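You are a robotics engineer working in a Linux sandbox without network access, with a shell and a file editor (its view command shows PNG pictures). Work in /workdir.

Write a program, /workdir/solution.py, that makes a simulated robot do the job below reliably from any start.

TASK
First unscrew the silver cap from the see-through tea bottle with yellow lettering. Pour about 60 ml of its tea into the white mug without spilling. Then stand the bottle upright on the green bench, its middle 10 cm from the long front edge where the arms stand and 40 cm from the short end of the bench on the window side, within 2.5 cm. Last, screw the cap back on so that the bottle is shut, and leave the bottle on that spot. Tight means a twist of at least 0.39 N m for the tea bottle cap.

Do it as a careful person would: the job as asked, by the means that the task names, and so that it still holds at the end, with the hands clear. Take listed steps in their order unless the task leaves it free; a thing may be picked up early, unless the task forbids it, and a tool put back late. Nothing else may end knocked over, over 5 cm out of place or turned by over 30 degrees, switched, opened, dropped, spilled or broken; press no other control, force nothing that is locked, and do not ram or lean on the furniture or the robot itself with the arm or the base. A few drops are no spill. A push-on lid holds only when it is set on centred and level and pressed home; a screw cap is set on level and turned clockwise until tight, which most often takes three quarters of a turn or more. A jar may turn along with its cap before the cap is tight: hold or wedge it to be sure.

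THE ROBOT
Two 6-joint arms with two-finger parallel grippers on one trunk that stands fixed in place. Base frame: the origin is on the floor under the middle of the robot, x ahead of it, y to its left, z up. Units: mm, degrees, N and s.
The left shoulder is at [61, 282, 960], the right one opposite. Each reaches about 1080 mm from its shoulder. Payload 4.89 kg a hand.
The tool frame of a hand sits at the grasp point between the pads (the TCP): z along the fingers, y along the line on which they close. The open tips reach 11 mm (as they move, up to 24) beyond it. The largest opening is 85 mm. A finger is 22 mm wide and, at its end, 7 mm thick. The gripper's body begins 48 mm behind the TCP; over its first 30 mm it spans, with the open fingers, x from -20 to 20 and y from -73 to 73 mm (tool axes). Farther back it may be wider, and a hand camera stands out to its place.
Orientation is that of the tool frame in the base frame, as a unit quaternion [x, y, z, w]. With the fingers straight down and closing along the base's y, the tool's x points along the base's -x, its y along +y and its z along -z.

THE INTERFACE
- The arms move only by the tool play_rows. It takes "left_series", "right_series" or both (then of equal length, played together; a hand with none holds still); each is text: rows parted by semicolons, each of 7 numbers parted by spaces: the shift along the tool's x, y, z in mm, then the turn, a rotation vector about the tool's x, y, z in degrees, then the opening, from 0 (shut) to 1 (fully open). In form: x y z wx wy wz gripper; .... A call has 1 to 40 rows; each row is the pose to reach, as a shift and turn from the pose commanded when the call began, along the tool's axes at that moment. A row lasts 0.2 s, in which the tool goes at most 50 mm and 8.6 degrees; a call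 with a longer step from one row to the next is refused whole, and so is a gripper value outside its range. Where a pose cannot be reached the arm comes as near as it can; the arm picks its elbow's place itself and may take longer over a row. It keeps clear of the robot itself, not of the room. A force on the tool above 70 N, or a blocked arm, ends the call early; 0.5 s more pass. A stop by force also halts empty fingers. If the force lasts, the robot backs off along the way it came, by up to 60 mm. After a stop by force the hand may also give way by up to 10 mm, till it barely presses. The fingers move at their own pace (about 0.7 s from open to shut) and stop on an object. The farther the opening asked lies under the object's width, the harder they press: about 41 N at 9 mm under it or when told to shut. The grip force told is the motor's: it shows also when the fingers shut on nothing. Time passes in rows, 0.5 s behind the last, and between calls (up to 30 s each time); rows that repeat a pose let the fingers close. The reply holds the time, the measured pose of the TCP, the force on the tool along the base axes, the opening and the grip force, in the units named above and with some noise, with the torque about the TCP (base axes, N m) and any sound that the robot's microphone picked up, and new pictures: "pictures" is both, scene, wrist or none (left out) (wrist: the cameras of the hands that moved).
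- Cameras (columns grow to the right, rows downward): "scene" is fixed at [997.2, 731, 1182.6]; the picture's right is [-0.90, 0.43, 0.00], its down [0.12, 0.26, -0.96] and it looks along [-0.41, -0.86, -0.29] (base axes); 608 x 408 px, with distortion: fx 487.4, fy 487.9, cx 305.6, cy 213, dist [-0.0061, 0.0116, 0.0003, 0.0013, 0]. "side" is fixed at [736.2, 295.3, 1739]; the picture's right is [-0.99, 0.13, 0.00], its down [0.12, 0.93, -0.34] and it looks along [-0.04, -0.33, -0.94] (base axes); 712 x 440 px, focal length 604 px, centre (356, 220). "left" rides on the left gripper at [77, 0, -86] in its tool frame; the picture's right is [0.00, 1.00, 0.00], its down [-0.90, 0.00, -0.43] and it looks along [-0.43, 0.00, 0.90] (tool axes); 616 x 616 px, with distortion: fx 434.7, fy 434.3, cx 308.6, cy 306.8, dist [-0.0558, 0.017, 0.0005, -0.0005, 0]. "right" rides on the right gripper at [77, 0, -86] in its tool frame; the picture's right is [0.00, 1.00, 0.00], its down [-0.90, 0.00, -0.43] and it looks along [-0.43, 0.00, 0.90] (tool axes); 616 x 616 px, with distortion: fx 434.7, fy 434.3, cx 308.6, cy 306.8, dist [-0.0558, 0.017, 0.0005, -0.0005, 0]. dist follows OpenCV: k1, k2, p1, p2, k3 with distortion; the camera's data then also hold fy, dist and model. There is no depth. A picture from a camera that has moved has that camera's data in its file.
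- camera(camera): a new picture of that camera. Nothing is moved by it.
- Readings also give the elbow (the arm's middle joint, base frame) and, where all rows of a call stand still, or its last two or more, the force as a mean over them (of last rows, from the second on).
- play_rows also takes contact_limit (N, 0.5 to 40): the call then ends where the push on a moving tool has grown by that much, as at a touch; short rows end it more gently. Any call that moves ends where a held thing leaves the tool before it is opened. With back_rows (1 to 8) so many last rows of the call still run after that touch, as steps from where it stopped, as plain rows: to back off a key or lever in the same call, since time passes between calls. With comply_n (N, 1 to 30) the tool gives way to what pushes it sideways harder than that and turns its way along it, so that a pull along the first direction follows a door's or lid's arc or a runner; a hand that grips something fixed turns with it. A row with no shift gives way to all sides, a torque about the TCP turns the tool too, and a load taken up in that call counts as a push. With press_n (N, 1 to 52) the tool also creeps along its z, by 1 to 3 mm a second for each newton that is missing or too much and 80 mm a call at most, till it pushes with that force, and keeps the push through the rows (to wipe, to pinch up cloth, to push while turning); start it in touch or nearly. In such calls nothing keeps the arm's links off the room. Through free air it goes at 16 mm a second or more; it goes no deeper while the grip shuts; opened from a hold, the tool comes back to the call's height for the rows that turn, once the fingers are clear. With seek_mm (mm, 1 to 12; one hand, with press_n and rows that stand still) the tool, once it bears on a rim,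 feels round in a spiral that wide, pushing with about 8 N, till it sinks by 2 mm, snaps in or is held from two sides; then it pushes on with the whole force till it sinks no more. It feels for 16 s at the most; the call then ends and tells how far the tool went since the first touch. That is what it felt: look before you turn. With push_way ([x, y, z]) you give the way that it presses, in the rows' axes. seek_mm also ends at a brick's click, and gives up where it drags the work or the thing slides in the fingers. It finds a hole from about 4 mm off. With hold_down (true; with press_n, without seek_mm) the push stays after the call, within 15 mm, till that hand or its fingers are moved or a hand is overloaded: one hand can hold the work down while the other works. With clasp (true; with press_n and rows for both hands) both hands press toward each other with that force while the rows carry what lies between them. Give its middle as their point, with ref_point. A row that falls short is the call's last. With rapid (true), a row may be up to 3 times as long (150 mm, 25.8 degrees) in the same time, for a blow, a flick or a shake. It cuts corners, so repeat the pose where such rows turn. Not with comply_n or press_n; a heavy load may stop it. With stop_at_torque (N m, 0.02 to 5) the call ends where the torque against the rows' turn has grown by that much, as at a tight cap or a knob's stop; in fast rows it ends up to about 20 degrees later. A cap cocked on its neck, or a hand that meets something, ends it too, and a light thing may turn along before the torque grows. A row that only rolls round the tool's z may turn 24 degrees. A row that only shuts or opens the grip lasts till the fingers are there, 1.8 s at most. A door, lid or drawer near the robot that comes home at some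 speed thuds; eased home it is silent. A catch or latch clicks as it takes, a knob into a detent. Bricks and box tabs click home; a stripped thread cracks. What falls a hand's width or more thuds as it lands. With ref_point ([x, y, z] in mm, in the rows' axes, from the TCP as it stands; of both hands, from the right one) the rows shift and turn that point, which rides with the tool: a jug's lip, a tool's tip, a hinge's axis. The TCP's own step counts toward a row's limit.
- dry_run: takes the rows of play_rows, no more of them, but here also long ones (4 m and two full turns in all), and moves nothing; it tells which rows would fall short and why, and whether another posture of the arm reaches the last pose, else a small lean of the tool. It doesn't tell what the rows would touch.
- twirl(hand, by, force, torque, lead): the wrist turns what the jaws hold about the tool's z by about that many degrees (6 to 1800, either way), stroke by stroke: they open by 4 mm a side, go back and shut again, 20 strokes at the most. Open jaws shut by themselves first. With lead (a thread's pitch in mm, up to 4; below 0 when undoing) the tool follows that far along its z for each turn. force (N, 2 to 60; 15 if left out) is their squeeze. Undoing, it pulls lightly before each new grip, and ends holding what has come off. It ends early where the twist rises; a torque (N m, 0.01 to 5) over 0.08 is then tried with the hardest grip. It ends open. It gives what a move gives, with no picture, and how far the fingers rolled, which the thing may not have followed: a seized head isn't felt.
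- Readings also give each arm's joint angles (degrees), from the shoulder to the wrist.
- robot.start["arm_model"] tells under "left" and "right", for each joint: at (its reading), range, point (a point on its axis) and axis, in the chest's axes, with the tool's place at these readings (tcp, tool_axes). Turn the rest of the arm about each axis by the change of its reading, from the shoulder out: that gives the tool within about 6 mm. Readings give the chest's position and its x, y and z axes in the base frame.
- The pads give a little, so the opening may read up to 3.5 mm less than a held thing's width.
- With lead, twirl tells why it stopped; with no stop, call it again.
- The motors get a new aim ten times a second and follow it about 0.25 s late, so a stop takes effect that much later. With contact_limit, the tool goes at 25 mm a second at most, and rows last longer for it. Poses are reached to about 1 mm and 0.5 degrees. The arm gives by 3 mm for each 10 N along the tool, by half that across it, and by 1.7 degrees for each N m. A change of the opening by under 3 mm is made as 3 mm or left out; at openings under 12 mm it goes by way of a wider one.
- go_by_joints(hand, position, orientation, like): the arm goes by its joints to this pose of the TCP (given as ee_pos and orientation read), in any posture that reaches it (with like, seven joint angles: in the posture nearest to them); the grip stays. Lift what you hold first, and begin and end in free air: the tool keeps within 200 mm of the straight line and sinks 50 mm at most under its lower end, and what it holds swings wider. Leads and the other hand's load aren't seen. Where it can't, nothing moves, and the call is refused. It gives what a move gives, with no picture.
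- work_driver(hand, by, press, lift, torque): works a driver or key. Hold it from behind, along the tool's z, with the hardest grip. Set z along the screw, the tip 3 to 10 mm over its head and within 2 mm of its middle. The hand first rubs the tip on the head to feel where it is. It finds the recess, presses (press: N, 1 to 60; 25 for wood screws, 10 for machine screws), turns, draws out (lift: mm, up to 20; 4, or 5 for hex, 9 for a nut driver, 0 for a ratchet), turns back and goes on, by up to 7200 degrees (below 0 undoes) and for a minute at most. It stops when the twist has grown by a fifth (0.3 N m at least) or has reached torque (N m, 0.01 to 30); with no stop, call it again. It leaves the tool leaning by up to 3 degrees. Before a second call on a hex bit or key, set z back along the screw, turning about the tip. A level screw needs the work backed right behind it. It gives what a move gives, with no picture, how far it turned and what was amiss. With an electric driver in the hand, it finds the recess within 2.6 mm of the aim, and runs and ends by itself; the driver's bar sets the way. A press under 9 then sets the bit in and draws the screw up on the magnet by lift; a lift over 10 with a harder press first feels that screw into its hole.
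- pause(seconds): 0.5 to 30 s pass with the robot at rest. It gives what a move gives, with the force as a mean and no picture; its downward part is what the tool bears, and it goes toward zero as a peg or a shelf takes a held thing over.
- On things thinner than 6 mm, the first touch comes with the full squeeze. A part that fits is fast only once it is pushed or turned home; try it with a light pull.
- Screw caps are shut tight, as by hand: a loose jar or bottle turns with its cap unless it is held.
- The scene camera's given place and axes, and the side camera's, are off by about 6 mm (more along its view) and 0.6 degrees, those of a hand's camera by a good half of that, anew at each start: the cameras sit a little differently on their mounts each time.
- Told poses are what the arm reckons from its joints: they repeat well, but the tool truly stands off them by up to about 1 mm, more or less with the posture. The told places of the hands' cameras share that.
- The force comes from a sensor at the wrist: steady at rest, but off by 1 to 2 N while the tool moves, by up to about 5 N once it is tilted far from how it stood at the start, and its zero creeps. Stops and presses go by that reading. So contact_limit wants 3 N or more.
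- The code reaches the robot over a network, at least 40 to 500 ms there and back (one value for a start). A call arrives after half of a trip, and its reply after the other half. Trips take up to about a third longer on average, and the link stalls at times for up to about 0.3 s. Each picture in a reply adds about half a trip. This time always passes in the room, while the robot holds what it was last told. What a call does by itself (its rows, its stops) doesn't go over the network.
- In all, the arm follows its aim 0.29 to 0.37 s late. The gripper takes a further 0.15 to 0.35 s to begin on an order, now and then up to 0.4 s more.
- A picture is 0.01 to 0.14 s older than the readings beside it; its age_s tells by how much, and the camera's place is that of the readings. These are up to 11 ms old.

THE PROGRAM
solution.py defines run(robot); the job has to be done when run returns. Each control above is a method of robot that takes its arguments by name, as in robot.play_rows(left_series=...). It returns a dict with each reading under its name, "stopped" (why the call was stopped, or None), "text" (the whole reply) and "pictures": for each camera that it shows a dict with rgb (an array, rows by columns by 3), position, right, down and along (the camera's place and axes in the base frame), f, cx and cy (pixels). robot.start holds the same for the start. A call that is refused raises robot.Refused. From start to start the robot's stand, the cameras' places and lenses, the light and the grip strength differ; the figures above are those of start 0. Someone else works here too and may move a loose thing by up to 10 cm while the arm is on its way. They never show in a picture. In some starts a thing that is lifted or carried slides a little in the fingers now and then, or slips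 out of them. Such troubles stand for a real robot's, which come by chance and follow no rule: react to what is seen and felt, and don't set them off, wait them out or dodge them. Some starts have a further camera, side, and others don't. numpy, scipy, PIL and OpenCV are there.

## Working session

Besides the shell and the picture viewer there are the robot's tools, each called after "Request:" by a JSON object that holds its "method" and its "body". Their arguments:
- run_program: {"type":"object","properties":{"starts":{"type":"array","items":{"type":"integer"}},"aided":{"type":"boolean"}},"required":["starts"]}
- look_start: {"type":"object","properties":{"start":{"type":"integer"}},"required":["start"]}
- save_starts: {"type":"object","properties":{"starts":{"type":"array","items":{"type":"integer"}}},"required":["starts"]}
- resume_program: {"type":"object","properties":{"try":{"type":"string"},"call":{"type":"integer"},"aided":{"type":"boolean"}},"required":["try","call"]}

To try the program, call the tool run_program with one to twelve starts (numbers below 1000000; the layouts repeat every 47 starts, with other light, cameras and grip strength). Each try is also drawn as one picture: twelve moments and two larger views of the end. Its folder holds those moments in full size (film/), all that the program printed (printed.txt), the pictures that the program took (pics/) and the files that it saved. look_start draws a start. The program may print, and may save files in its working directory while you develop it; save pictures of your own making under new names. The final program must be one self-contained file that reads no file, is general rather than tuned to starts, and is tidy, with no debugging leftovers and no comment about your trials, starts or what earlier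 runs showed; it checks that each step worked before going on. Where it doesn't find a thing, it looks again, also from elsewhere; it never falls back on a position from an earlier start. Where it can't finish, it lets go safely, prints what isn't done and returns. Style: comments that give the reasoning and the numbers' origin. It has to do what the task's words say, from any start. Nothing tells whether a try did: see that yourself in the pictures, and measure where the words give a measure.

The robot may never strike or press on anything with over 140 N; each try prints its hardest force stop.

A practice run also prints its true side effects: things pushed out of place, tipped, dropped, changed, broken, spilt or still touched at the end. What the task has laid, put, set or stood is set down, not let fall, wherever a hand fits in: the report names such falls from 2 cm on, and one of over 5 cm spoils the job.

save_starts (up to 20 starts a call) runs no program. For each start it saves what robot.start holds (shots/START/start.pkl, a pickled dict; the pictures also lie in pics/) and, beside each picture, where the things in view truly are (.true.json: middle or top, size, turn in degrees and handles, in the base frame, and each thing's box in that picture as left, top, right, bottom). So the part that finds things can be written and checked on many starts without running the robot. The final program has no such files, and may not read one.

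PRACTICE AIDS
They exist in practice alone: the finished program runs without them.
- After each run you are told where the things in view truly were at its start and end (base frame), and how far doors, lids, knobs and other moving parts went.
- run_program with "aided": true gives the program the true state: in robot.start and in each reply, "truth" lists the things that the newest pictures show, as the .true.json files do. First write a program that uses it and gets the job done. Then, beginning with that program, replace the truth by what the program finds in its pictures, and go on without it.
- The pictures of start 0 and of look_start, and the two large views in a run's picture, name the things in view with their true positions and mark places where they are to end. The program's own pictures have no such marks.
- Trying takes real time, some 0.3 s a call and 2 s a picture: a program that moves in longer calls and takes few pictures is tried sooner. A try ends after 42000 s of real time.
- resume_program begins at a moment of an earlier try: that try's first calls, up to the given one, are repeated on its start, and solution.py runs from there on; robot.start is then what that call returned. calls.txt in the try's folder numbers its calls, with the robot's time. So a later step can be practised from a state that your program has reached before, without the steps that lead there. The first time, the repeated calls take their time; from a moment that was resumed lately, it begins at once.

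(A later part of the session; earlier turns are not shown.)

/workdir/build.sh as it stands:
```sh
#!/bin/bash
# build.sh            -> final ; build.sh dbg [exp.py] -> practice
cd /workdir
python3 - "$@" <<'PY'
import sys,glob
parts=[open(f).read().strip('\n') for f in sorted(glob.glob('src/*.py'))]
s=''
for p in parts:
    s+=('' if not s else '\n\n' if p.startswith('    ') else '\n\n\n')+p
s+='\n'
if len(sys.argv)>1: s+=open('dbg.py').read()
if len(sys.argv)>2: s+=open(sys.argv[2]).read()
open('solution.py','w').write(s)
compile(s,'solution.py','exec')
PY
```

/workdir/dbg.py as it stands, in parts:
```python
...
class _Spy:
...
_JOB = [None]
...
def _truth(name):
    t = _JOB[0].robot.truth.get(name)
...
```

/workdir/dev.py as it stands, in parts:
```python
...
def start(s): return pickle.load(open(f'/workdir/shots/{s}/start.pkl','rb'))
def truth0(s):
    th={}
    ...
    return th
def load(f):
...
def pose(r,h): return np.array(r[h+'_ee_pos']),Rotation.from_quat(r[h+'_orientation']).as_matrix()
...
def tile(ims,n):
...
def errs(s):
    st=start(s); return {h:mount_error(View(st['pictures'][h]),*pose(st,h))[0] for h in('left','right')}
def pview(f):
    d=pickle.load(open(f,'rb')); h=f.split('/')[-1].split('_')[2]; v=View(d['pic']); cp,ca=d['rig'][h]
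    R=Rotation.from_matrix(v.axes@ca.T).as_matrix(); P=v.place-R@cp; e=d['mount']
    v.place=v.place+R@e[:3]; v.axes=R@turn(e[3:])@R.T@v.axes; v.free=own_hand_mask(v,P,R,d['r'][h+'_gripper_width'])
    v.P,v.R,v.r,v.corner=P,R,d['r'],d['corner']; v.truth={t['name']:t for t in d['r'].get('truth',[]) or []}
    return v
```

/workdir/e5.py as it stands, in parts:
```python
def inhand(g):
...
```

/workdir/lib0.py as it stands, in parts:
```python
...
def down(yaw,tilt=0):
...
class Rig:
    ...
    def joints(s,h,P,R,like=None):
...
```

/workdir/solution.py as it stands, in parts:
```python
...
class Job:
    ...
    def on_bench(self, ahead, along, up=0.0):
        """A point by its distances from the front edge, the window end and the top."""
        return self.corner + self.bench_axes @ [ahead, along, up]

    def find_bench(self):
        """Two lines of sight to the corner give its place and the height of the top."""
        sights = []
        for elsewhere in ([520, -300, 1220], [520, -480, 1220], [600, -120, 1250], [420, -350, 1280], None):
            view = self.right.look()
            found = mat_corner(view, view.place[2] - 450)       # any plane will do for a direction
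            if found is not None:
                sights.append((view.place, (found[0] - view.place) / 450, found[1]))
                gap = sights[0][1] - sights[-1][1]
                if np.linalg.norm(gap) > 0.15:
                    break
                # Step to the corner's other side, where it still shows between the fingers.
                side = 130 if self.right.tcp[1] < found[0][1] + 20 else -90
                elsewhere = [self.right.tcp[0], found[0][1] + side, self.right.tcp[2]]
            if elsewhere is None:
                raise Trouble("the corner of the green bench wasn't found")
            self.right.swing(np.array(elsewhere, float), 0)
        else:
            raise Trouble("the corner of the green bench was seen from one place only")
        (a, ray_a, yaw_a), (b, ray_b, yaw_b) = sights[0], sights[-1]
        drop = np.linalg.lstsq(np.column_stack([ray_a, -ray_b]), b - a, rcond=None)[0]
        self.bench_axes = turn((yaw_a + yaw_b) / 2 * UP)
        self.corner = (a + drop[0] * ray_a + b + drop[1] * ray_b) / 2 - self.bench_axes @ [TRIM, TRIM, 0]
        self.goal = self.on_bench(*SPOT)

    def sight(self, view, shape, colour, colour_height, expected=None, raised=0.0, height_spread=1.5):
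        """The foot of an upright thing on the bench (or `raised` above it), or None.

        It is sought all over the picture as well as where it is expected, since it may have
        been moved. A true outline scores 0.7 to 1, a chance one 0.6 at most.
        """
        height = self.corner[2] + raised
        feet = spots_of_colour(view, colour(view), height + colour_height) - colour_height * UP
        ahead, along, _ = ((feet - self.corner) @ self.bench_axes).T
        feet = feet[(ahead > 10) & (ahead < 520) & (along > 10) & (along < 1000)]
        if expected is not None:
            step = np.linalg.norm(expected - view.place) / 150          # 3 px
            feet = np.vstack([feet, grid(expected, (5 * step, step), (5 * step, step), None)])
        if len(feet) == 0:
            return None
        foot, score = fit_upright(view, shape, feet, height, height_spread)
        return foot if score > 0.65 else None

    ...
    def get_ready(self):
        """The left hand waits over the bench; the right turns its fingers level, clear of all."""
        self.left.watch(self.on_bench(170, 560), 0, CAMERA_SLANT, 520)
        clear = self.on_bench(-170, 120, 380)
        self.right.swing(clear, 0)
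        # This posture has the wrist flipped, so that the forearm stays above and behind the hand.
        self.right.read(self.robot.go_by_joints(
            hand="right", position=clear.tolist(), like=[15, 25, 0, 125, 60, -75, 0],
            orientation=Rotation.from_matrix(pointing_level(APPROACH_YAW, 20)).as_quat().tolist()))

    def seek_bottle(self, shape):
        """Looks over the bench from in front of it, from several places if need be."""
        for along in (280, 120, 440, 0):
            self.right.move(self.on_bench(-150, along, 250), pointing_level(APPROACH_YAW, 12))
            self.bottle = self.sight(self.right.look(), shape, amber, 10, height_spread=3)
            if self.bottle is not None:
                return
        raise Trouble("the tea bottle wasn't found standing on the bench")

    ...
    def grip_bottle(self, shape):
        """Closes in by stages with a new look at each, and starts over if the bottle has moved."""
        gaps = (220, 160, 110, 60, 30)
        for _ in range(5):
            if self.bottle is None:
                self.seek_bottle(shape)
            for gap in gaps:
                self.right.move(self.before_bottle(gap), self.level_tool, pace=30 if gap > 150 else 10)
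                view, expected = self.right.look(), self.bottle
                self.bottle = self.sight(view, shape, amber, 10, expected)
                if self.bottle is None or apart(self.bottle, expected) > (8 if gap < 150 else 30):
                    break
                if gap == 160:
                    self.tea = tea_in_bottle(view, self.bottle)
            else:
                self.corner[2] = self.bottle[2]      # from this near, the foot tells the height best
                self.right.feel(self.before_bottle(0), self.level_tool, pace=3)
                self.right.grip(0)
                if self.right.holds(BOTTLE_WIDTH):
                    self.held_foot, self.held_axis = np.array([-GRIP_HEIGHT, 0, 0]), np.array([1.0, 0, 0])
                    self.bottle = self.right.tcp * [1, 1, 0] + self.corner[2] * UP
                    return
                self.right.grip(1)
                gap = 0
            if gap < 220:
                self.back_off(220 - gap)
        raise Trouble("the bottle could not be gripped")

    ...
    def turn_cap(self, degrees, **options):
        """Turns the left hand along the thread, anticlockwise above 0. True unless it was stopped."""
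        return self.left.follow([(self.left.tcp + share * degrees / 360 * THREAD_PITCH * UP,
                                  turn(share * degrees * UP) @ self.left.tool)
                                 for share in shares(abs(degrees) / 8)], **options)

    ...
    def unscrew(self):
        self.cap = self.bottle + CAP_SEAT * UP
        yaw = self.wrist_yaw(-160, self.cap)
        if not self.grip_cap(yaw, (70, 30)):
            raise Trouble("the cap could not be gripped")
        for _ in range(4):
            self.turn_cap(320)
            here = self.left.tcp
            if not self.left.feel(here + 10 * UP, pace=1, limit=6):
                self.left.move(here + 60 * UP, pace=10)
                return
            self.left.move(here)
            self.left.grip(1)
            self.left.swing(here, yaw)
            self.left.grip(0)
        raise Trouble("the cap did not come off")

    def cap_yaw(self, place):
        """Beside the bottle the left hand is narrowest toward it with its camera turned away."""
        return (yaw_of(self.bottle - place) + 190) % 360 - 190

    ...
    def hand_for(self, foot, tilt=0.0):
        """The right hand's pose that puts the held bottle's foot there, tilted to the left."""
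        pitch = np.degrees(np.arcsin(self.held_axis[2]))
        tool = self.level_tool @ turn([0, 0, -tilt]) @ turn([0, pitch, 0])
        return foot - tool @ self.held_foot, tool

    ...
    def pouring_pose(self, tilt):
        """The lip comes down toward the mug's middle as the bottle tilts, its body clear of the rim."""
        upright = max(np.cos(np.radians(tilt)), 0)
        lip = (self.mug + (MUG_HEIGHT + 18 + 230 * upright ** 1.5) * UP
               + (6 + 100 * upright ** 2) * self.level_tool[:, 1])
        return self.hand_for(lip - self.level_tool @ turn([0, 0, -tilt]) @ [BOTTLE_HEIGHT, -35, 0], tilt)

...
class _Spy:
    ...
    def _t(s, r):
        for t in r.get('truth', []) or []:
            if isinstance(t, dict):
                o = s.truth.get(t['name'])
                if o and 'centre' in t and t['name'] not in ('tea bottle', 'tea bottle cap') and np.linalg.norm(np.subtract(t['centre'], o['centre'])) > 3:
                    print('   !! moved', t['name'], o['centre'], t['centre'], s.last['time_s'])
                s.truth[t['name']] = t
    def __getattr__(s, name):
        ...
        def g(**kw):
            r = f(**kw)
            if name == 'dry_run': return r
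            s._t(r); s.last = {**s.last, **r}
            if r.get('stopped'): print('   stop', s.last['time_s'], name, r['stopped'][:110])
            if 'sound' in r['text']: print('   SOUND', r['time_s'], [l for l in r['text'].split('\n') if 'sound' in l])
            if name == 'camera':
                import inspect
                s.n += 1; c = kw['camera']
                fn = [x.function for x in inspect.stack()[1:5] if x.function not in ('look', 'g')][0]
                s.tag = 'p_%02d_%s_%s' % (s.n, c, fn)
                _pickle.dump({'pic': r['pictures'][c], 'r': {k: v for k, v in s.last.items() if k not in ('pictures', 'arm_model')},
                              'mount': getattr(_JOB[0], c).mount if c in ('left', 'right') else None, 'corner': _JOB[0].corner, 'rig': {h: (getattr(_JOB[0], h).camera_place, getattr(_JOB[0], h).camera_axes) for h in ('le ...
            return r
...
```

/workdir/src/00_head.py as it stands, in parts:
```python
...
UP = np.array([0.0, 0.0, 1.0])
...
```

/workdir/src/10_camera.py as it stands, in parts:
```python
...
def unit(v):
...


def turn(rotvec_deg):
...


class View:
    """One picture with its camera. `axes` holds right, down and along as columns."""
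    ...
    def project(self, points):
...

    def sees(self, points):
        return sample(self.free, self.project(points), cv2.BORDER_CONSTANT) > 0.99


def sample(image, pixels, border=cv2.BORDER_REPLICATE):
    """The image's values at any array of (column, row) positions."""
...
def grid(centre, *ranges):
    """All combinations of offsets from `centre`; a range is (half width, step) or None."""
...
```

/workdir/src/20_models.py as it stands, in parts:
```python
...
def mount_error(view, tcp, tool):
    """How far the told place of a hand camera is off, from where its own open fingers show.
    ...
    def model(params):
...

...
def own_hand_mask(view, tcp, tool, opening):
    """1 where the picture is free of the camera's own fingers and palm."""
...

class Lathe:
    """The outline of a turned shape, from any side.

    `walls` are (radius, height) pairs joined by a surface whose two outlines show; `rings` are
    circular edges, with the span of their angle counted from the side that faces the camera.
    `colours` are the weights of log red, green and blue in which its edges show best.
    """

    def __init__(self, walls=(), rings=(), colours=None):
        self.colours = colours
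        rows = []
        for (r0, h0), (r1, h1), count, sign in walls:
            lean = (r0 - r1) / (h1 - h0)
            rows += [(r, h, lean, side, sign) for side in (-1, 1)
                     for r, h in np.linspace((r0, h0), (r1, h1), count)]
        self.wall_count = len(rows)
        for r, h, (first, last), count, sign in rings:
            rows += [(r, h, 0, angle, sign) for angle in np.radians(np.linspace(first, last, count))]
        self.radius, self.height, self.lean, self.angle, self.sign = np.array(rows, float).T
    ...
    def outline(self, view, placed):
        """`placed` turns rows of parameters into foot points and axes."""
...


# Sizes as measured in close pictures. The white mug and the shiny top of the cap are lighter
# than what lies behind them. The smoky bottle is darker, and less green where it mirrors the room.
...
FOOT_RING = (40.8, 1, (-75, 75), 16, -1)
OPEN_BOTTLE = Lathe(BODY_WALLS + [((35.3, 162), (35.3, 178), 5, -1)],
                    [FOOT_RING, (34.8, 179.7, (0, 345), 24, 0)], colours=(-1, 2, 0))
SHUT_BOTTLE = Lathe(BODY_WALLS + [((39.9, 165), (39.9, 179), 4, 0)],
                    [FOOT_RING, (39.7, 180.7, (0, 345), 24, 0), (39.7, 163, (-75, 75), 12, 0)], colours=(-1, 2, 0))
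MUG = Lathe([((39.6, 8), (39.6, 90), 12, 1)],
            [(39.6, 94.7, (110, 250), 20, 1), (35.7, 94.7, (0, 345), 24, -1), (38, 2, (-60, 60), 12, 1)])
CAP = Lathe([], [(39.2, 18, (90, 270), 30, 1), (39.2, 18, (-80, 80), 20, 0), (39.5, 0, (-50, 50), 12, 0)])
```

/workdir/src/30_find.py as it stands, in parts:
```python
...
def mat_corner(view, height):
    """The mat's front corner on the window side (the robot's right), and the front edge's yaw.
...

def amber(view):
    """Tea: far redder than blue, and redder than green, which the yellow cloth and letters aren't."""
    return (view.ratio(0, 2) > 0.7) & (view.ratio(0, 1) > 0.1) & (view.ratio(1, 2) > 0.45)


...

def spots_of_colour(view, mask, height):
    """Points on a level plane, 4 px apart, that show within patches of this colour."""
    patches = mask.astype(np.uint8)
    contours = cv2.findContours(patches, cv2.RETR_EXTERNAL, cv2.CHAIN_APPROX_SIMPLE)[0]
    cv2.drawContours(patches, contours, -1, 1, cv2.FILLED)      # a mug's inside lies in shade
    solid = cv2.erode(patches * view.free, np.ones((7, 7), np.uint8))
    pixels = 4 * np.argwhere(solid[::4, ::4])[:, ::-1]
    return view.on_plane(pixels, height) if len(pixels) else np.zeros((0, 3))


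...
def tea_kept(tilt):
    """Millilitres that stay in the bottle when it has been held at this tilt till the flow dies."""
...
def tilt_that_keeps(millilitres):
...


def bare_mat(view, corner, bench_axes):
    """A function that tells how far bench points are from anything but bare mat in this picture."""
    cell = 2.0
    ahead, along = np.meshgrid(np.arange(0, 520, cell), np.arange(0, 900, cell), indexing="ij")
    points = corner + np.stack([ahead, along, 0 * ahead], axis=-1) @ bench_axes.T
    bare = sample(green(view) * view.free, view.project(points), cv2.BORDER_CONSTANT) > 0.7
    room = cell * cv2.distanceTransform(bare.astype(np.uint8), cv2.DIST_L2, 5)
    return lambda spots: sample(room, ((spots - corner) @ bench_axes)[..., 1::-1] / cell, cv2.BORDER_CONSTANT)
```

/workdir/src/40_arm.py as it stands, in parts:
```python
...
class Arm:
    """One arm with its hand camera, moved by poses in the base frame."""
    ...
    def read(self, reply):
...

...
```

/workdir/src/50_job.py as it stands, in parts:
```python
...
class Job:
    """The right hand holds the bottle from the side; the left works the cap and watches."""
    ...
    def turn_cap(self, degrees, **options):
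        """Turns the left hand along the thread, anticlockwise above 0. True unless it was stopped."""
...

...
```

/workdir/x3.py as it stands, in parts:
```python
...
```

View /workdir/runs/016_start1/film.png

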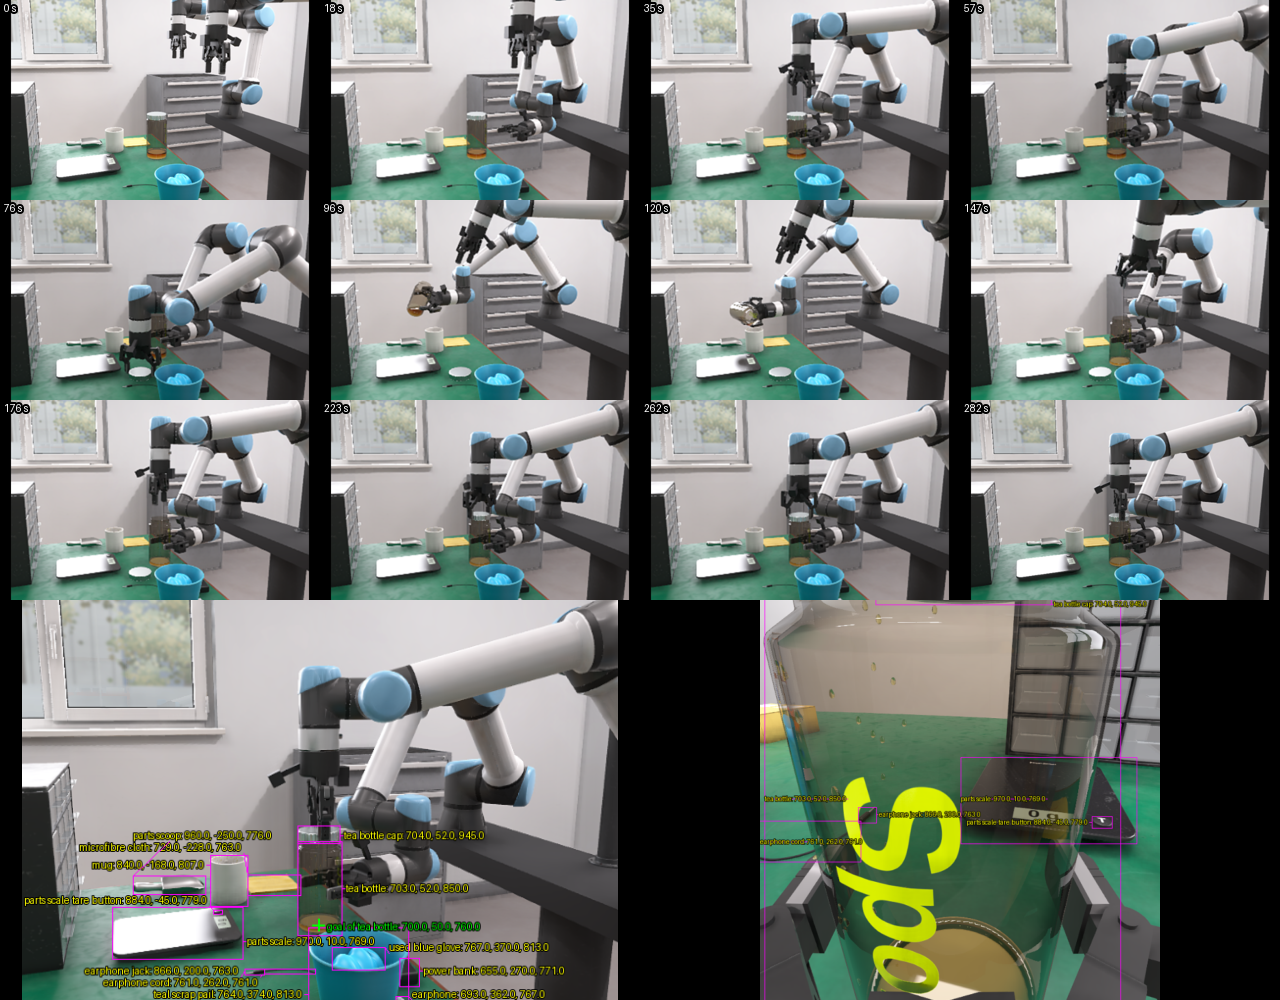

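```bash
cd /workdir; sed -n 100,108p runs/016_start1/calls.txt; cat > xh.py <<'E'
def resumed(robot, lo=0, ro=0):
    robot=_Spy(robot)
    def mk(h,o):
        a=Arm.__new__(Arm); a.robot=robot; a.hand=h; a.opening=o; a.mount=np.zeros(6); a.read(robot.start); return a
    j=Job.__new__(Job); j.robot=robot; j.left=L=mk('left',lo); j.right=R=mk('right',ro); _JOB[0]=j
    def sh(t='',p=True):
        if p: r=robot.pause(seconds=0.5); L.read(r); R.read(r)
        print(t, robot.last['time_s'], 'L',L.tcp,'F',L.force,'T',L.torque,'w',L.width,'q6',L.joints[6],'tilt %.1f'%np.degrees(np.arccos(-L.tool[2,2])),'| R F',R.force,'Tz',R.torque[2], _truth('tea bottle cap'), robot.truth['tea bottle cap'].get('turn'), robot.truth['tea bottle'].get('turn'))
    return j,L,R,sh,robot
E
cat xh.py > x3.py; cat >> x3.py <<'E'
def run(robot):
    j,L,R,sh,robot=resumed(robot)
    sh(); print(robot.truth['tea bottle cap'])
    r=robot.play_rows(left_series='0 0 0 0 0 0 0; 0 0 0 0 0 0 0',press_n=10,seek_mm=5); L.read(r); print(r['stopped'], r['text'][:400], r['text'][-700:]); sh('seek')
    for i in range(40):
        ok=j.turn_cap(-32 if i<6 else -8, stop_at_torque=0.45); sh(i)
        if abs(L.torque[2])>0.7 or L.joints[6]<-168: break
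    sh()
E
./build.sh dbg x3.py
```

```text
100 206.8 s play_rows
101 210.6 s play_rows
102 211.7 s pause
103 213.5 s play_rows
104 214.6 s pause
105 217.9 s play_rows
106 219.1 s pause
107 220.3 s play_rows
108 221.4 s pause
```

Request:
{"method": "resume_program", "body": {"try": "016_start1", "call": 105, "aided": true}}

```text
start 1: the program ran to its end; ended at 268 s after 38 calls; force stops 0; side effects: bottle is still touched; bottle cap is still touched; picture: runs/017_start1/film.png
truly, at the start (base frame, mm): tea bottle middle [690.0, -20.0, 850.0], turned -90.0 degrees; mug middle [840.0, -168.0, 807.0], turned -90.0 degrees; right bench end top [730.0, 40.0, 760.0], turned -90.0 degrees; tea bottle cap middle [690.0, -20.0, 933.0], turned -90.0 degrees; power bank middle [655.0, 270.0, 771.0], turned -98.0 degrees; used blue glove middle [767.0, 370.0, 813.0]; earphone cord middle [761.0, 262.0, 761.0]; earphone middle [693.0, 362.0, 767.0], turned -85.0 degrees; teal scrap pail middle [764.0, 374.0, 813.0], turned -90.0 degrees
truly, at the end (base frame, mm): tea bottle middle [701.0, 53.0, 850.0], turned -89.0 degrees; mug middle [840.0, -168.0, 807.0], turned -90.0 degrees; right bench end top [730.0, 40.0, 760.0], turned -90.0 degrees; tea bottle cap middle [701.0, 53.0, 934.0], turned -19.0 degrees; parts scale tare button middle [884.0, -45.0, 779.0], slid to -0.0 (shut 0.0, open 2.0); earphone jack middle [866.0, 200.0, 763.0], turned -90.0 degrees; earphone cord middle [761.0, 262.0, 761.0]; power bank middle [655.0, 270.0, 771.0], turned -98.0 degrees; parts scale middle [970.0, 10.0, 769.0], turned -90.0 degrees; microfibre cloth middle [729.0, -228.0, 763.0], its own corners [[670.0, -165.0, 765.0], [669.0, -281.0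, 765.0], [784.0, -290.0, 763.0], [786.0, -173.0, 763.0]], 100% lying open; earphone middle [693.0, 362.0, 767.0], turned -85.0 degrees; used blue glove middle [767.0, 370.0, 813.0]; teal scrap pail middle [764.0, 374.0, 813.0], turned -90.0 degrees; parts scoop middle [960.0, -250.0, 776.0], turned 0.0 degrees
truly, parts that move: parts scale tare button slides from 0 (shut) to 2 (open) mm: -0 at the start, -0 to -0 on the way, -0 at the end
0.3 tilt 0.2 | R F [-6.  -4.9  5. ] Tz 0.55 ([701.0, 53.0, 935.0], 1) None None
4 240.2 L [702.8  53.  942.9] F [ 2.5 -1.5  0.7] T [ 0.22 -0.07 -0.02] w 77.7 q6 -1.8 tilt 0.2 | R F [-4.8 -4.   6.3] Tz 0.75 ([701.0, 54.0, 935.0], 1) None None
5 243.0 L [702.4  52.3 942.4] F [ 2.2 -2.  -0.5] T [ 0.23 -0.63  0.07] w 77.7 q6 -33.7 tilt 0.3 | R F [-4.  -3.6  4.2] Tz 0.59 ([702.0, 54.0, 935.0], 1) None None
6 245.1 L [702.3  52.4 942.4] F [ 1.8 -2.2  0.9] T [ 0.23 -0.36  0.03] w 77.7 q6 -41.6 tilt 0.3 | R F [-5.7 -4.7  7.2] Tz 0.79 ([702.0, 54.0, 935.0], 1) None None
7 247.2 L [702.1  52.  942.2] F [ 2.2 -3.3 -1.2] T [ 0.09 -0.5   0.06] w 77.7 q6 -49.5 tilt 0.3 | R F [-5.4 -3.7  3.8] Tz 0.63 ([702.0, 54.0, 934.0], 0) None None
8 249.7 L [702.4  52.4 942.2] F [ 2.6 -3.9  0.4] T [ 0.12 -0.1   0.01] w 77.7 q6 -57.6 tilt 0.3 | R F [-3.2 -3.1  4.3] Tz 0.69 ([702.0, 54.0, 934.0], 1) None None
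9 251.8 L [702.3  52.4 942.2] F [ 0.2 -3.5  0.7] T [ 0.04 -0.48  0.05] w 77.7 q6 -65.6 tilt 0.3 | R F [-3.5 -3.2  5.4] Tz 0.66 ([703.0, 54.0, 934.0], 1) None None
10 253.9 L [702.4  52.2 942.1] F [ 2.8 -4.3 -0.8] T [ 0.11 -0.18  0.01] w 77.7 q6 -73.6 tilt 0.4 | R F [-4.  -3.2  3.3] Tz 0.7 ([703.0, 54.0, 934.0], 1) None None
11 256.1 L [702.2  52.3 942.1] F [ 0.7 -3.1  0.9] T [-0.1  -0.44  0.03] w 77.7 q6 -81.7 tilt 0.5 | R F [-6.  -4.   5.9] Tz 0.69 ([703.0, 54.0, 934.0], 1) None None
12 258.2 L [702.   52.5 942. ] F [ 0.9 -3.5 -1.5] T [-0.2  -0.6   0.14] w 77.7 q6 -89.5 tilt 0.6 | R F [-3.9 -2.8  3.1] Tz 0.53 ([703.0, 54.0, 934.0], 1) None None
13 260.3 L [702.   52.7 942. ] F [ 0.9 -3.7  1.8] T [ 0.1  -0.19  0.14] w 77.7 q6 -97.1 tilt 0.6 | R F [-6.5 -3.7  7.4] Tz 0.66 ([703.0, 54.0, 934.0], 1) None None
14 262.5 L [702.3  52.9 941.8] F [ 2.4 -3.7  0.8] T [ 0.02 -0.1   0.38] w 77.7 q6 -105.0 tilt 0.6 | R F [-3.8 -2.7  5.1] Tz 0.29 ([703.0, 54.0, 934.0], 1) None None
15 264.8 L [701.9  52.6 941.6] F [ 1.2 -4.   0.4] T [-0.11 -0.26  0.66] w 77.7 q6 -112.4 tilt 0.5 | R F [-5.6 -2.6  4.9] Tz 0.0 ([703.0, 54.0, 934.0], 1) None None
   stop 265.8 play_rows stopped in row 1 (left hand): the torque grew by the amount asked; the commanded pose is now the measured one
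16 267.0 L [701.9  53.7 941.6] F [-0.5  1.7 -0.3] T [ 0.24 -0.15 -0.73] w 78.1 q6 -114.9 tilt 0.5 | R F [-2.4 -7.9  3.4] Tz 1.46 ([701.0, 53.0, 934.0], 0) None None
 268.1 L [701.9  53.6 941.6] F [0.  2.4 0.3] T [ 0.16  0.   -0.7 ] w 78.1 q6 -114.8 tilt 0.5 | R F [-3.  -7.8  3.2] Tz 1.39 ([701.0, 53.0, 934.0], 0) None None
```

```bash
cd /workdir; cut -c1-220 $(ls -d runs/* | tail -1)/printed.txt
```

```text
 219.1 L [702.6  52.2 956.7] F [-0.7 -0.5  0.3] T [ 0.11 -0.1  -0.01] w 77.7 q6 158.7 tilt 0.5 | R F [-2.7 -5.2  2.7] Tz 0.65 ([704.0, 51.0, 949.0], 0) None None
{'name': 'tea bottle cap', 'centre': [704.0, 51.0, 949.0], 'size': [78.0, 78.0, 18.0], 'yaw': -111.0, 'tilt': 0, 'foot_top_z': [940.0, 959.0]}
   stop 225.3 play_rows stopped in row 2 (left hand): it sank and bears again, or is held from two sides; the commanded pose is now th
stopped in row 2 (left hand): it sank and bears again, or is held from two sides; the commanded pose is now the measured one time_s: 225.3
left_ee_pos: [701.5, 53.8, 944.4]
left_orientation: [0.937, -0.349, 0.004, 0.002]
left_force: [0.2, -1.2, 1.0]
left_mean force: [-0.79, -0.43, 6.64]
left_torque: [0.14, -0.13, 0.0]
left_gripper_width: 77.7
left_gripper_force: 39.2
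left_joint angles: [19.2, 36.1, 0.0, 71.4, 108.0, 89.9, 158.4]
left_elbow: [294.2, 331.1, 1303.0]
right_ee_pos: [702.8, 52.6, 840.7]
right_orientation: [0.  331.1, 1303.0]
right_ee_pos: [702.8, 52.6, 840.7]
right_orientation: [0.7, 0.093, 0.703, -0.089]
right_force: [-2.2, -5.0, 3.0]
right_mean force: [-2.44, -5.42, 3.33]
right_torque: [-0.21, 0.3, 0.7]
right_gripper_width: 81.8
right_gripper_force: 37.7
right_joint angles: [31.8, 48.1, 0.0, 92.8, 51.1, -107.0, -0.4]
right_elbow: [325.0, -247.9, 1244.1]
left joints allow a turn about the tool's z of: [330.0, -10.0]
the left tool went since the first touch: [-1.3, 1.6, -12.6]
chest position: [-0.3, 0.0, 959.8]
chest axes: [[1.0, 0.0, 0.0], [0.0, 1.0, 0.0], [0.0, 0.0, 1.0]]
stopped in row 2 (left hand): it sank and bears again, or is held from two sides; the commanded pose is now the measured one
seek 226.4 L [701.6  53.7 944.4] F [-0.1 -1.1  0. ] T [ 0.15 -0.12  0.  ] w 77.7 q6 158.4 tilt 0.5 | R F [-2.5 -5.6  3.2] Tz 0.69 ([703.0, 53.0, 937.0], 0) None None
0 229.1 L [702.   54.1 943.9] F [-0.2 -0.1 -0.6] T [ 0.08 -0.17  0.07] w 77.7 q6 126.5 tilt 0.4 | R F [-2.8 -6.   4.1] Tz 0.64 ([703.0, 52.0, 936.0], 0) None None
1 232.0 L [701.8  54.1 943.7] F [2.9 0.4 0. ] T [ 0.01 -0.07  0.06] w 77.7 q6 94.2 tilt 0.5 | R F [-4.7 -6.1  5. ] Tz 0.61 ([702.0, 52.0, 936.0], 0) None None
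2 234.8 L [702.5  53.6 943.3] F [3.3 0.2 1. ] T [ 0.25 -0.31  0.08] w 77.7 q6 62.5 tilt 0.4 | R F [-4.5 -5.5  4.9] Tz 0.57 ([702.0, 53.0, 936.0], 0) None None
3 237.5 L [702.7  52.8 943.2] F [ 3.1 -0.7 -0.3] T [ 0.1  -0.36  0.06] w 77.7 q6 30.3 tilt 0.2 | R F [-6.  -4.9  5. ] Tz 0.55 ([701.0, 53.0, 935.0], 1) None None
4 240.2 L [702.8  53.  942.9] F [ 2.5 -1.5  0.7] T [ 0.22 -0.07 -0.02] w 77.7 q6 -1.8 tilt 0.2 | R F [-4.8 -4.   6.3] Tz 0.75 ([701.0, 54.0, 935.0], 1) None None
5 243.0 L [702.4  52.3 942.4] F [ 2.2 -2.  -0.5] T [ 0.23 -0.63  0.07] w 77.7 q6 -33.7 tilt 0.3 | R F [-4.  -3.6  4.2] Tz 0.59 ([702.0, 54.0, 935.0], 1) None None
6 245.1 L [702.3  52.4 942.4] F [ 1.8 -2.2  0.9] T [ 0.23 -0.36  0.03] w 77.7 q6 -41.6 tilt 0.3 | R F [-5.7 -4.7  7.2] Tz 0.79 ([702.0, 54.0, 935.0], 1) None None
7 247.2 L [702.1  52.  942.2] F [ 2.2 -3.3 -1.2] T [ 0.09 -0.5   0.06] w 77.7 q6 -49.5 tilt 0.3 | R F [-5.4 -3.7  3.8] Tz 0.63 ([702.0, 54.0, 934.0], 0) None None
8 249.7 L [702.4  52.4 942.2] F [ 2.6 -3.9  0.4] T [ 0.12 -0.1   0.01] w 77.7 q6 -57.6 tilt 0.3 | R F [-3.2 -3.1  4.3] Tz 0.69 ([702.0, 54.0, 934.0], 1) None None
9 251.8 L [702.3  52.4 942.2] F [ 0.2 -3.5  0.7] T [ 0.04 -0.48  0.05] w 77.7 q6 -65.6 tilt 0.3 | R F [-3.5 -3.2  5.4] Tz 0.66 ([703.0, 54.0, 934.0], 1) None None
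10 253.9 L [702.4  52.2 942.1] F [ 2.8 -4.3 -0.8] T [ 0.11 -0.18  0.01] w 77.7 q6 -73.6 tilt 0.4 | R F [-4.  -3.2  3.3] Tz 0.7 ([703.0, 54.0, 934.0], 1) None None
11 256.1 L [702.2  52.3 942.1] F [ 0.7 -3.1  0.9] T [-0.1  -0.44  0.03] w 77.7 q6 -81.7 tilt 0.5 | R F [-6.  -4.   5.9] Tz 0.69 ([703.0, 54.0, 934.0], 1) None None
12 258.2 L [702.   52.5 942. ] F [ 0.9 -3.5 -1.5] T [-0.2  -0.6   0.14] w 77.7 q6 -89.5 tilt 0.6 | R F [-3.9 -2.8  3.1] Tz 0.53 ([703.0, 54.0, 934.0], 1) None None
13 260.3 L [702.   52.7 942. ] F [ 0.9 -3.7  1.8] T [ 0.1  -0.19  0.14] w 77.7 q6 -97.1 tilt 0.6 | R F [-6.5 -3.7  7.4] Tz 0.66 ([703.0, 54.0, 934.0], 1) None None
14 262.5 L [702.3  52.9 941.8] F [ 2.4 -3.7  0.8] T [ 0.02 -0.1   0.38] w 77.7 q6 -105.0 tilt 0.6 | R F [-3.8 -2.7  5.1] Tz 0.29 ([703.0, 54.0, 934.0], 1) None None
15 264.8 L [701.9  52.6 941.6] F [ 1.2 -4.   0.4] T [-0.11 -0.26  0.66] w 77.7 q6 -112.4 tilt 0.5 | R F [-5.6 -2.6  4.9] Tz 0.0 ([703.0, 54.0, 934.0], 1) None None
   stop 265.8 play_rows stopped in row 1 (left hand): the torque grew by the amount asked; the commanded pose is now the measured one
16 267.0 L [701.9  53.7 941.6] F [-0.5  1.7 -0.3] T [ 0.24 -0.15 -0.73] w 78.1 q6 -114.9 tilt 0.5 | R F [-2.4 -7.9  3.4] Tz 1.46 ([701.0, 53.0, 934.0], 0) None None
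 268.1 L [701.9  53.6 941.6] F [0.  2.4 0.3] T [ 0.16  0.   -0.7 ] w 78.1 q6 -114.8 tilt 0.5 | R F [-3.  -7.8  3.2] Tz 1.39 ([701.0, 53.0, 934.0], 0) None None
```

```bash
cd /workdir; cat > t22.py <<'E'
from dev import *
ims=[]
for s in range(60):
    st=start(s); t=truth0(s)['tea bottle']
    v=View(st['pictures']['scene']); foot=np.array(t['centre'])-90*UP
    c=v.project(foot+40*UP).astype(int)
    im=v.rgb[c[1]-45:c[1]+45,c[0]-35:c[0]+35,::-1]
    im=cv2.resize(im,None,fx=2.2,fy=2.2,interpolation=cv2.INTER_CUBIC)
    cv2.putText(im,str(s),(2,14),0,0.5,(0,0,255),1)
    ims.append(im)
cv2.imwrite('v/a.png',tile(ims,12))
print([(t,round(tea_kept(t),1)) for t in range(60,104,2)])
print(truth0(0)['tea bottle'],truth0(0)['mug'])
E
python3 t22.py
```

```text
[(60, np.float64(617.3)), (62, np.float64(594.4)), (64, np.float64(568.2)), (66, np.float64(537.9)), (68, np.float64(502.5)), (70, np.float64(461.4)), (72, np.float64(417.5)), (74, np.float64(372.5)), (76, np.float64(327.2)), (78, np.float64(282.4)), (80, np.float64(238.7)), (82, np.float64(196.4)), (84, np.float64(156.0)), (86, np.float64(118.2)), (88, np.float64(83.5)), (90, np.float64(52.9)), (92, np.float64(32.5)), (94, np.float64(18.4)), (96, np.float64(12.5)), (98, np.float64(9.6)), (100, np.float64(8.0)), (102, np.float64(7.0))]
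{'name': 'tea bottle', 'centre': [740.0, 30.0, 850.0], 'size': [84.0, 84.0, 180.0], 'yaw': -90.0, 'tilt': 0, 'foot_top_z': [760.0, 940.0], 'box': [295, 228, 354, 293]} {'name': 'mug', 'centre': [890.0, -118.0, 807.0], 'size': [116.0, 78.0, 95.0], 'yaw': -90.0, 'tilt': 0, 'foot_top_z': [760.0, 855.0], 'handles': [[890.0, -172.0, 815.0]], 'box': [198, 152, 256, 228]}
```

View /workdir/v/a.png

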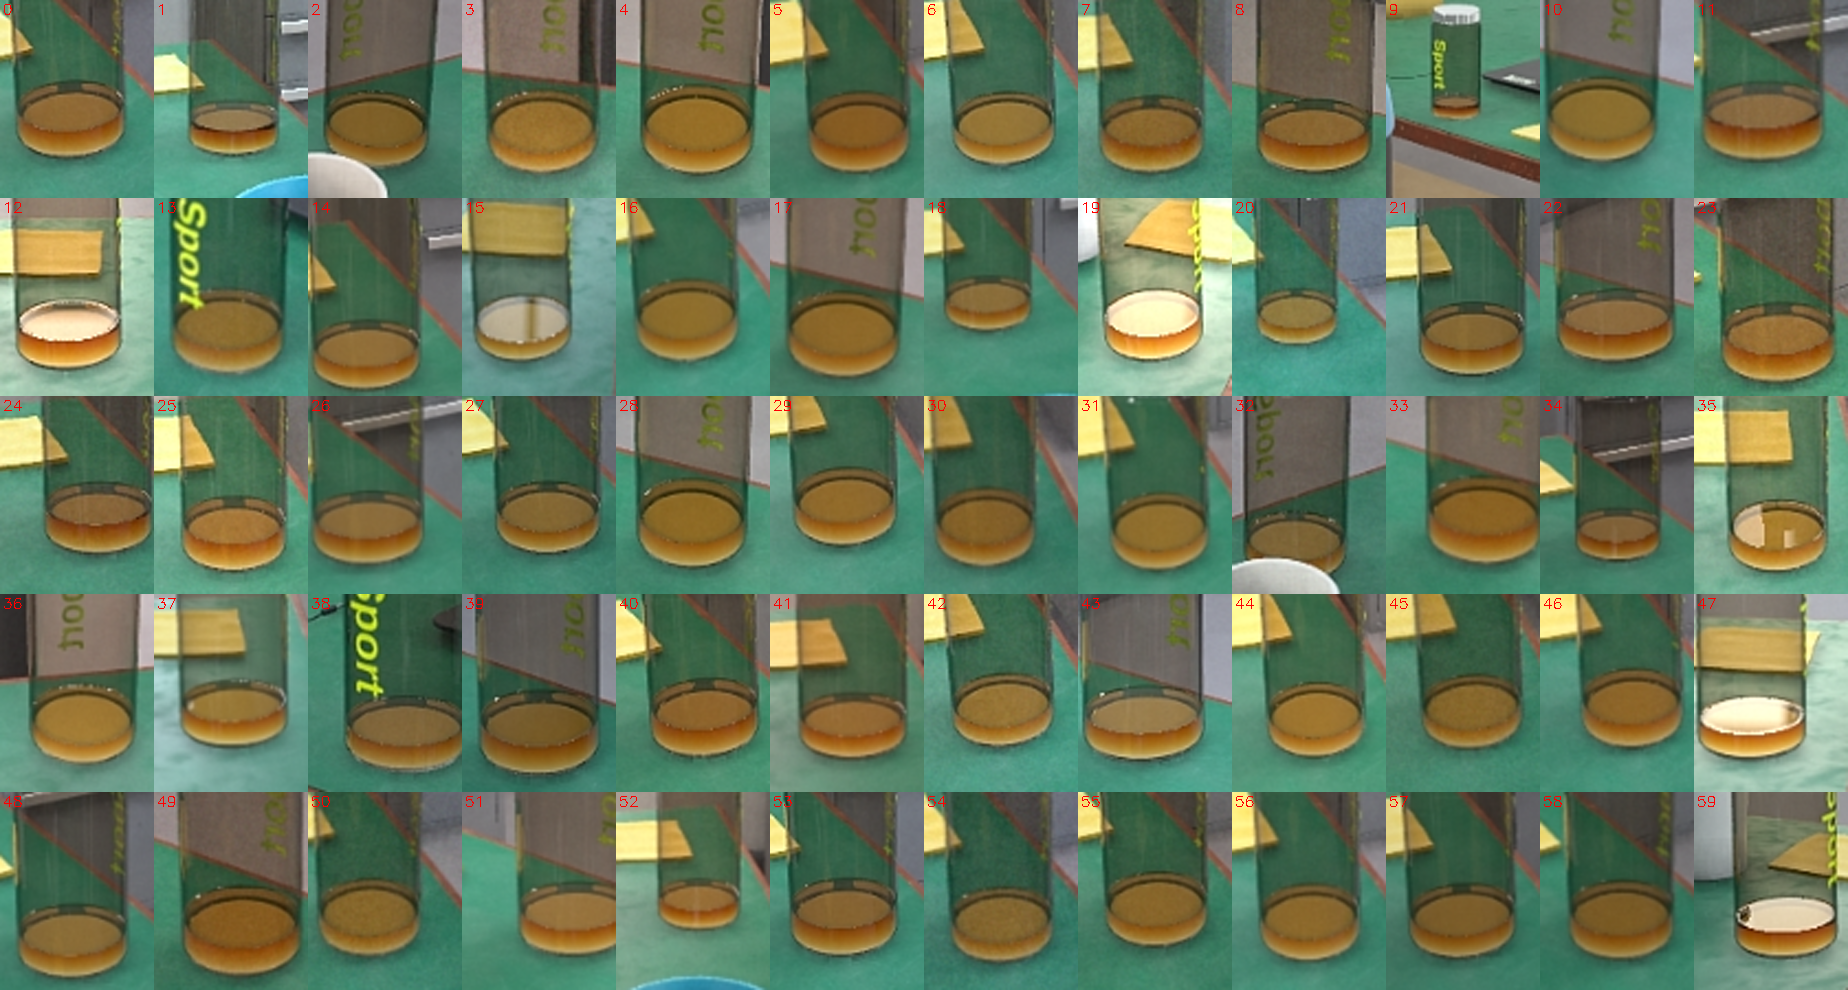

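```bash
cd /workdir; mkdir -p old; cp -r src old/src_a; 
cat > src/00_head.py <<'E'
"""Opens the tea bottle, pours 60 ml into the mug, stands the bottle on its spot and shuts it.

The right hand holds the bottle from the side and pours by rolling. The left hand works the cap
from above, and its camera watches the mug and how the bottle sits in the right hand.
Lengths are in mm, angles in degrees, and a thing's place is the middle of its foot.
"""
import itertools

import cv2
import numpy as np
from scipy.spatial.transform import Rotation

UP = np.array([0.0, 0.0, 1.0])

# The robot, from its description and its arm model.
MAX_OPENING = 85.0
CAMERA_PLACE = np.array([77.0, 0.0, -86.0])     # a hand camera in its tool frame
CAMERA_SLANT = 25.5                             # its view leans this far toward the fingers
LEFT_SHOULDER = np.array([60.0, 420.0, 960.0])  # on the left arm's first axis
WRIST_LENGTH = 270.0                            # from the wrist's middle to the TCP
WRIST_REACH = 910.0                             # from the shoulder; the arm is straight at 922

# The job.
SPOT = (100.0, 400.0)       # from the bench's front edge and from its end on the window side
SPOT_SLACK = 12.0           # half of what is allowed; the other half is for errors of sight
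POUR_ML = 60.0
POUR_SLACK = 8.0            # twice the scatter of reading the tea's level before and after
TWIST_WANTED = 0.62         # N m; well over the 0.39 asked, and about how tight the cap comes
TWIST_LEAST = 0.45          # the 0.39 asked plus the sensor's error

# The things, as measured in pictures and with the jaws.
TRIM = 10.5                 # the brown edging round the green mat
BOTTLE_WIDTH = 81.6         # as the jaws read it
CAP_WIDTH = 77.0
BOTTLE_HEIGHT = 180.0
CAP_HEIGHT = 18.0
CAP_SEAT = 164.0            # the shut cap's lower edge above the bottle's foot
THREAD_PITCH = 4.0          # the thread is three quarters of a turn long
MUG_HEIGHT = 95.0
INNER_RADIUS = 40.0
MOUTH_RADIUS = 33.0
WEIR_HEAD = 2.5             # the tea stands this high over the lip after SETTLE_TIME
SETTLE_TIME = 8.0

GRIP_HEIGHT = 80.0          # above the bottle's centre of mass, and the wrist clears the bench
APPROACH_YAW = 15.0         # the right hand comes a little from its own side
CARRY_HEIGHT = 160.0        # the foot clears the mug and the pail even if it slides by 50 mm
HAND_ROOM = 135.0           # the bottle's radius, the left hand's and 25 mm to spare
E
cat > src/40_arm.py <<'E'
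# ---------------------------------------------------------------- the arms

class Trouble(Exception):
    """A step that could not be done."""


def pointing_down(yaw, tilt=0.0):
    """Fingers down, leaning by `tilt` toward the heading `yaw`, which the camera looks along too."""
    return turn(yaw * UP) @ turn([0, -tilt, 0]) @ np.diag([-1.0, 1.0, -1.0])


def pointing_level(yaw, dip=0.0):
    """Fingers toward the heading `yaw` and dipped by `dip`, with the camera on top."""
    return turn(yaw * UP) @ turn([0, dip, 0]) @ np.array([[0.0, 0, 1], [0, -1, 0], [1, 0, 0]])


def heading(yaw):
    return turn(yaw * UP)[:, 0]


def yaw_of(direction):
    return np.degrees(np.arctan2(direction[1], direction[0]))


def apart(a, b):
    """The distance as seen from above."""
    return np.linalg.norm((a - b)[..., :2], axis=-1)


def shares(*row_counts):
    """How much of a move is done after each row; the slowest part sets their number."""
    count = max(1, int(np.ceil(max(row_counts))))
    return np.arange(1, count + 1) / count


def left_reaches(position, fingers=-UP):
    return np.linalg.norm(position - WRIST_LENGTH * fingers - LEFT_SHOULDER, axis=-1) < WRIST_REACH


class Arm:
    """One arm with its hand camera, moved by poses in the base frame."""

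    def __init__(self, robot, hand, readings):
        self.robot, self.hand = robot, hand
        self.readings = readings                     # the newest, shared by both arms
        self.opening = 1.0
        view = View(robot.start["pictures"][hand])
        self.camera_place, self.camera_axes = (view.place - self.tcp) @ self.tool, self.tool.T @ view.axes

    def reading(self, name):
        return np.array(self.readings[f"{self.hand}_{name}"], float)

    @property
    def tcp(self):
        return self.reading("ee_pos")

    @property
    def tool(self):
        return Rotation.from_quat(self.reading("orientation")).as_matrix()

    def wait(self, seconds):
        self.readings.update(self.robot.pause(seconds=seconds))

    def look(self, masked=True):
        """A picture placed by the settled arm's readings, so that sight and motion agree."""
        self.wait(0.5)
        view = View(self.robot.camera(camera=self.hand)["pictures"][self.hand])
        view.place, view.axes = self.tcp + self.tool @ self.camera_place, self.tool @ self.camera_axes
        if masked:
            view.free = own_hand_mask(view, self.tcp, self.tool, self.reading("gripper_width"))
        return view

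    def calibrate(self):
        """Finds how the camera sits on the open hand; another background may help a poor fit."""
        for _ in range(3):
            error, score = mount_error(self.look(masked=False), self.tcp, self.tool)
            if score > 0.7:
                self.camera_place, self.camera_axes = self.camera_place + error[:3], turn(error[3:]) @ self.camera_axes
                return
            self.move(self.tcp + [-40, 0, 15])
        raise Trouble(f"the {self.hand} camera doesn't show its own fingers")

    def follow(self, poses, **options):
        """Plays one row for each (position, tool) pose. True unless it was stopped on the way."""
        start, axes = self.tcp, self.tool
        while poses:
            rows = []
            for position, tool in poses[:40]:
                swing = Rotation.from_matrix(axes.T @ tool).as_rotvec(degrees=True)
                if np.linalg.norm(swing) > 170:      # a rotation vector flips over at 180 degrees
                    break
                rows.append([*(position - start) @ axes, *swing, self.opening])
            series = "; ".join(" ".join(f"{value:.3f}" for value in row) for row in rows)
            self.readings.update(self.robot.play_rows(**{f"{self.hand}_series": series}, **options))
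            if self.readings["stopped"]:
                return False
            (start, axes), poses = poses[len(rows) - 1], poses[len(rows):]
        return True

    def line(self, position, tool=None, pace=30.0, spin=7.0):
        """Poses from here to there, at most `pace` mm and `spin` degrees apart."""
        swing = np.zeros(3) if tool is None else Rotation.from_matrix(tool @ self.tool.T).as_rotvec(degrees=True)
        return [(self.tcp + share * (position - self.tcp), turn(share * swing) @ self.tool)
                for share in shares(np.linalg.norm(position - self.tcp) / pace, np.linalg.norm(swing) / spin)]

    def travel(self, poses, **options):
        """Follows poses through free air, so it has to arrive."""
        if not self.follow(poses, **options) or np.linalg.norm(self.tcp - poses[-1][0]) > 8:
            raise Trouble(f"the {self.hand} arm fell short ({self.readings['stopped'] or 'out of reach'})")

    def move(self, position, tool=None, pace=30.0, spin=7.0, **options):
        self.travel(self.line(position, tool, pace, spin), **options)

    def feel(self, position, tool=None, pace=2.0, limit=4.0):
        """Moves gently; True if it touched something before the end."""
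        return not self.follow(self.line(position, tool, pace, 2.0), contact_limit=limit)

    def grip(self, opening):
        """The fingers need up to 0.75 s to begin and 0.7 s to move, so the pose is held for 6 rows."""
        self.opening = opening
        self.follow([(self.tcp, self.tool)] * 6)

    def holds(self, width):
        return self.opening == 0 and abs(self.reading("gripper_width") - width) < 3

    def swing(self, position, yaw, tilt=0.0):
        """Moves a hand that points down. The wrist isn't endless, so yaw 170 to -170 is the long way."""
        joints = self.reading("joint angles")
        tilt_now = np.degrees(np.arctan2(-self.tool[2, 0], -self.tool[2, 2]))
        yaw_now = yaw_of(self.tool[:, 1]) - 90
        yaw_now += 360 * round((joints[6] - joints[0] - yaw_now) / 360)
        self.travel([(self.tcp + share * (position - self.tcp),
                      pointing_down(yaw_now + share * (yaw - yaw_now), tilt_now + share * (tilt - tilt_now)))
                     for share in shares(np.linalg.norm(position - self.tcp) / 30,
                                         np.hypot(yaw - yaw_now, tilt - tilt_now) / 7.5)])
E
cat > src/50_job.py <<'E'
# ---------------------------------------------------------------- the job

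class Job:
    """What is known of the bench and its things, and the steps. Each step can be begun anew."""

    def __init__(self, robot):
        self.robot, self.readings = robot, dict(robot.start)
        self.left, self.right = Arm(robot, "left", self.readings), Arm(robot, "right", self.readings)
        self.level_tool = pointing_level(APPROACH_YAW)
        self.corner = self.bench_axes = self.goal = None
        self.bottle = self.mug = self.cap = None     # where they were last seen or put
        self.shape = SHUT_BOTTLE
        self.held_foot = self.held_axis = None       # the gripped bottle in the right hand's frame
        self.bottle_aloft = self.cap_aloft = False
        self.tilt = 0.0
        self.tea = self.first_tea = None

    # ---- the bench

    def on_bench(self, ahead, along, up=0.0):
        """A point by its distances from the front edge, the window end and the top."""
        return self.corner + self.bench_axes @ [ahead, along, up]

    def find_bench(self):
        """Two lines of sight to the corner give its place and the height of the top."""
        sights = []
        for elsewhere in ([520, -300, 1220], [520, -480, 1220], [600, -120, 1250], [420, -350, 1280], None):
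            view = self.right.look()
            found = mat_corner(view, view.place[2] - 450)       # any plane will do for a direction
            if found is not None:
                sights.append((view.place, (found[0] - view.place) / 450, found[1]))
                if np.linalg.norm(sights[0][1] - sights[-1][1]) > 0.15:
                    break
                # Step to the corner's other side, where it still shows between the fingers.
                side = 130 if self.right.tcp[1] < found[0][1] + 20 else -90
                elsewhere = [self.right.tcp[0], found[0][1] + side, self.right.tcp[2]]
            if elsewhere is not None:
                self.right.swing(np.array(elsewhere, float), 0)
        else:
            raise Trouble("the corner of the green bench wasn't seen from two places")
        (a, ray_a, yaw_a), (b, ray_b, yaw_b) = sights[0], sights[-1]
        drop = np.linalg.lstsq(np.column_stack([ray_a, -ray_b]), b - a, rcond=None)[0]
        self.bench_axes = turn((yaw_a + yaw_b) / 2 * UP)
        self.corner = (a + drop[0] * ray_a + b + drop[1] * ray_b) / 2 - self.bench_axes @ [TRIM, TRIM, 0]
        self.goal = self.on_bench(*SPOT)

    def get_ready(self):
        """The left hand waits over the bench; the right turns its fingers level, clear of all."""
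        self.left.calibrate()
        self.right.calibrate()
        self.find_bench()
        self.stand_by()
        clear = self.on_bench(-170, 120, 380)
        self.right.swing(clear, 0)
        # This posture has the wrist flipped, so that the forearm stays above and behind the hand.
        self.readings.update(self.robot.go_by_joints(
            hand="right", position=clear.tolist(), like=[15, 25, 0, 125, 60, -75, 0],
            orientation=Rotation.from_matrix(pointing_level(APPROACH_YAW, 20)).as_quat().tolist()))
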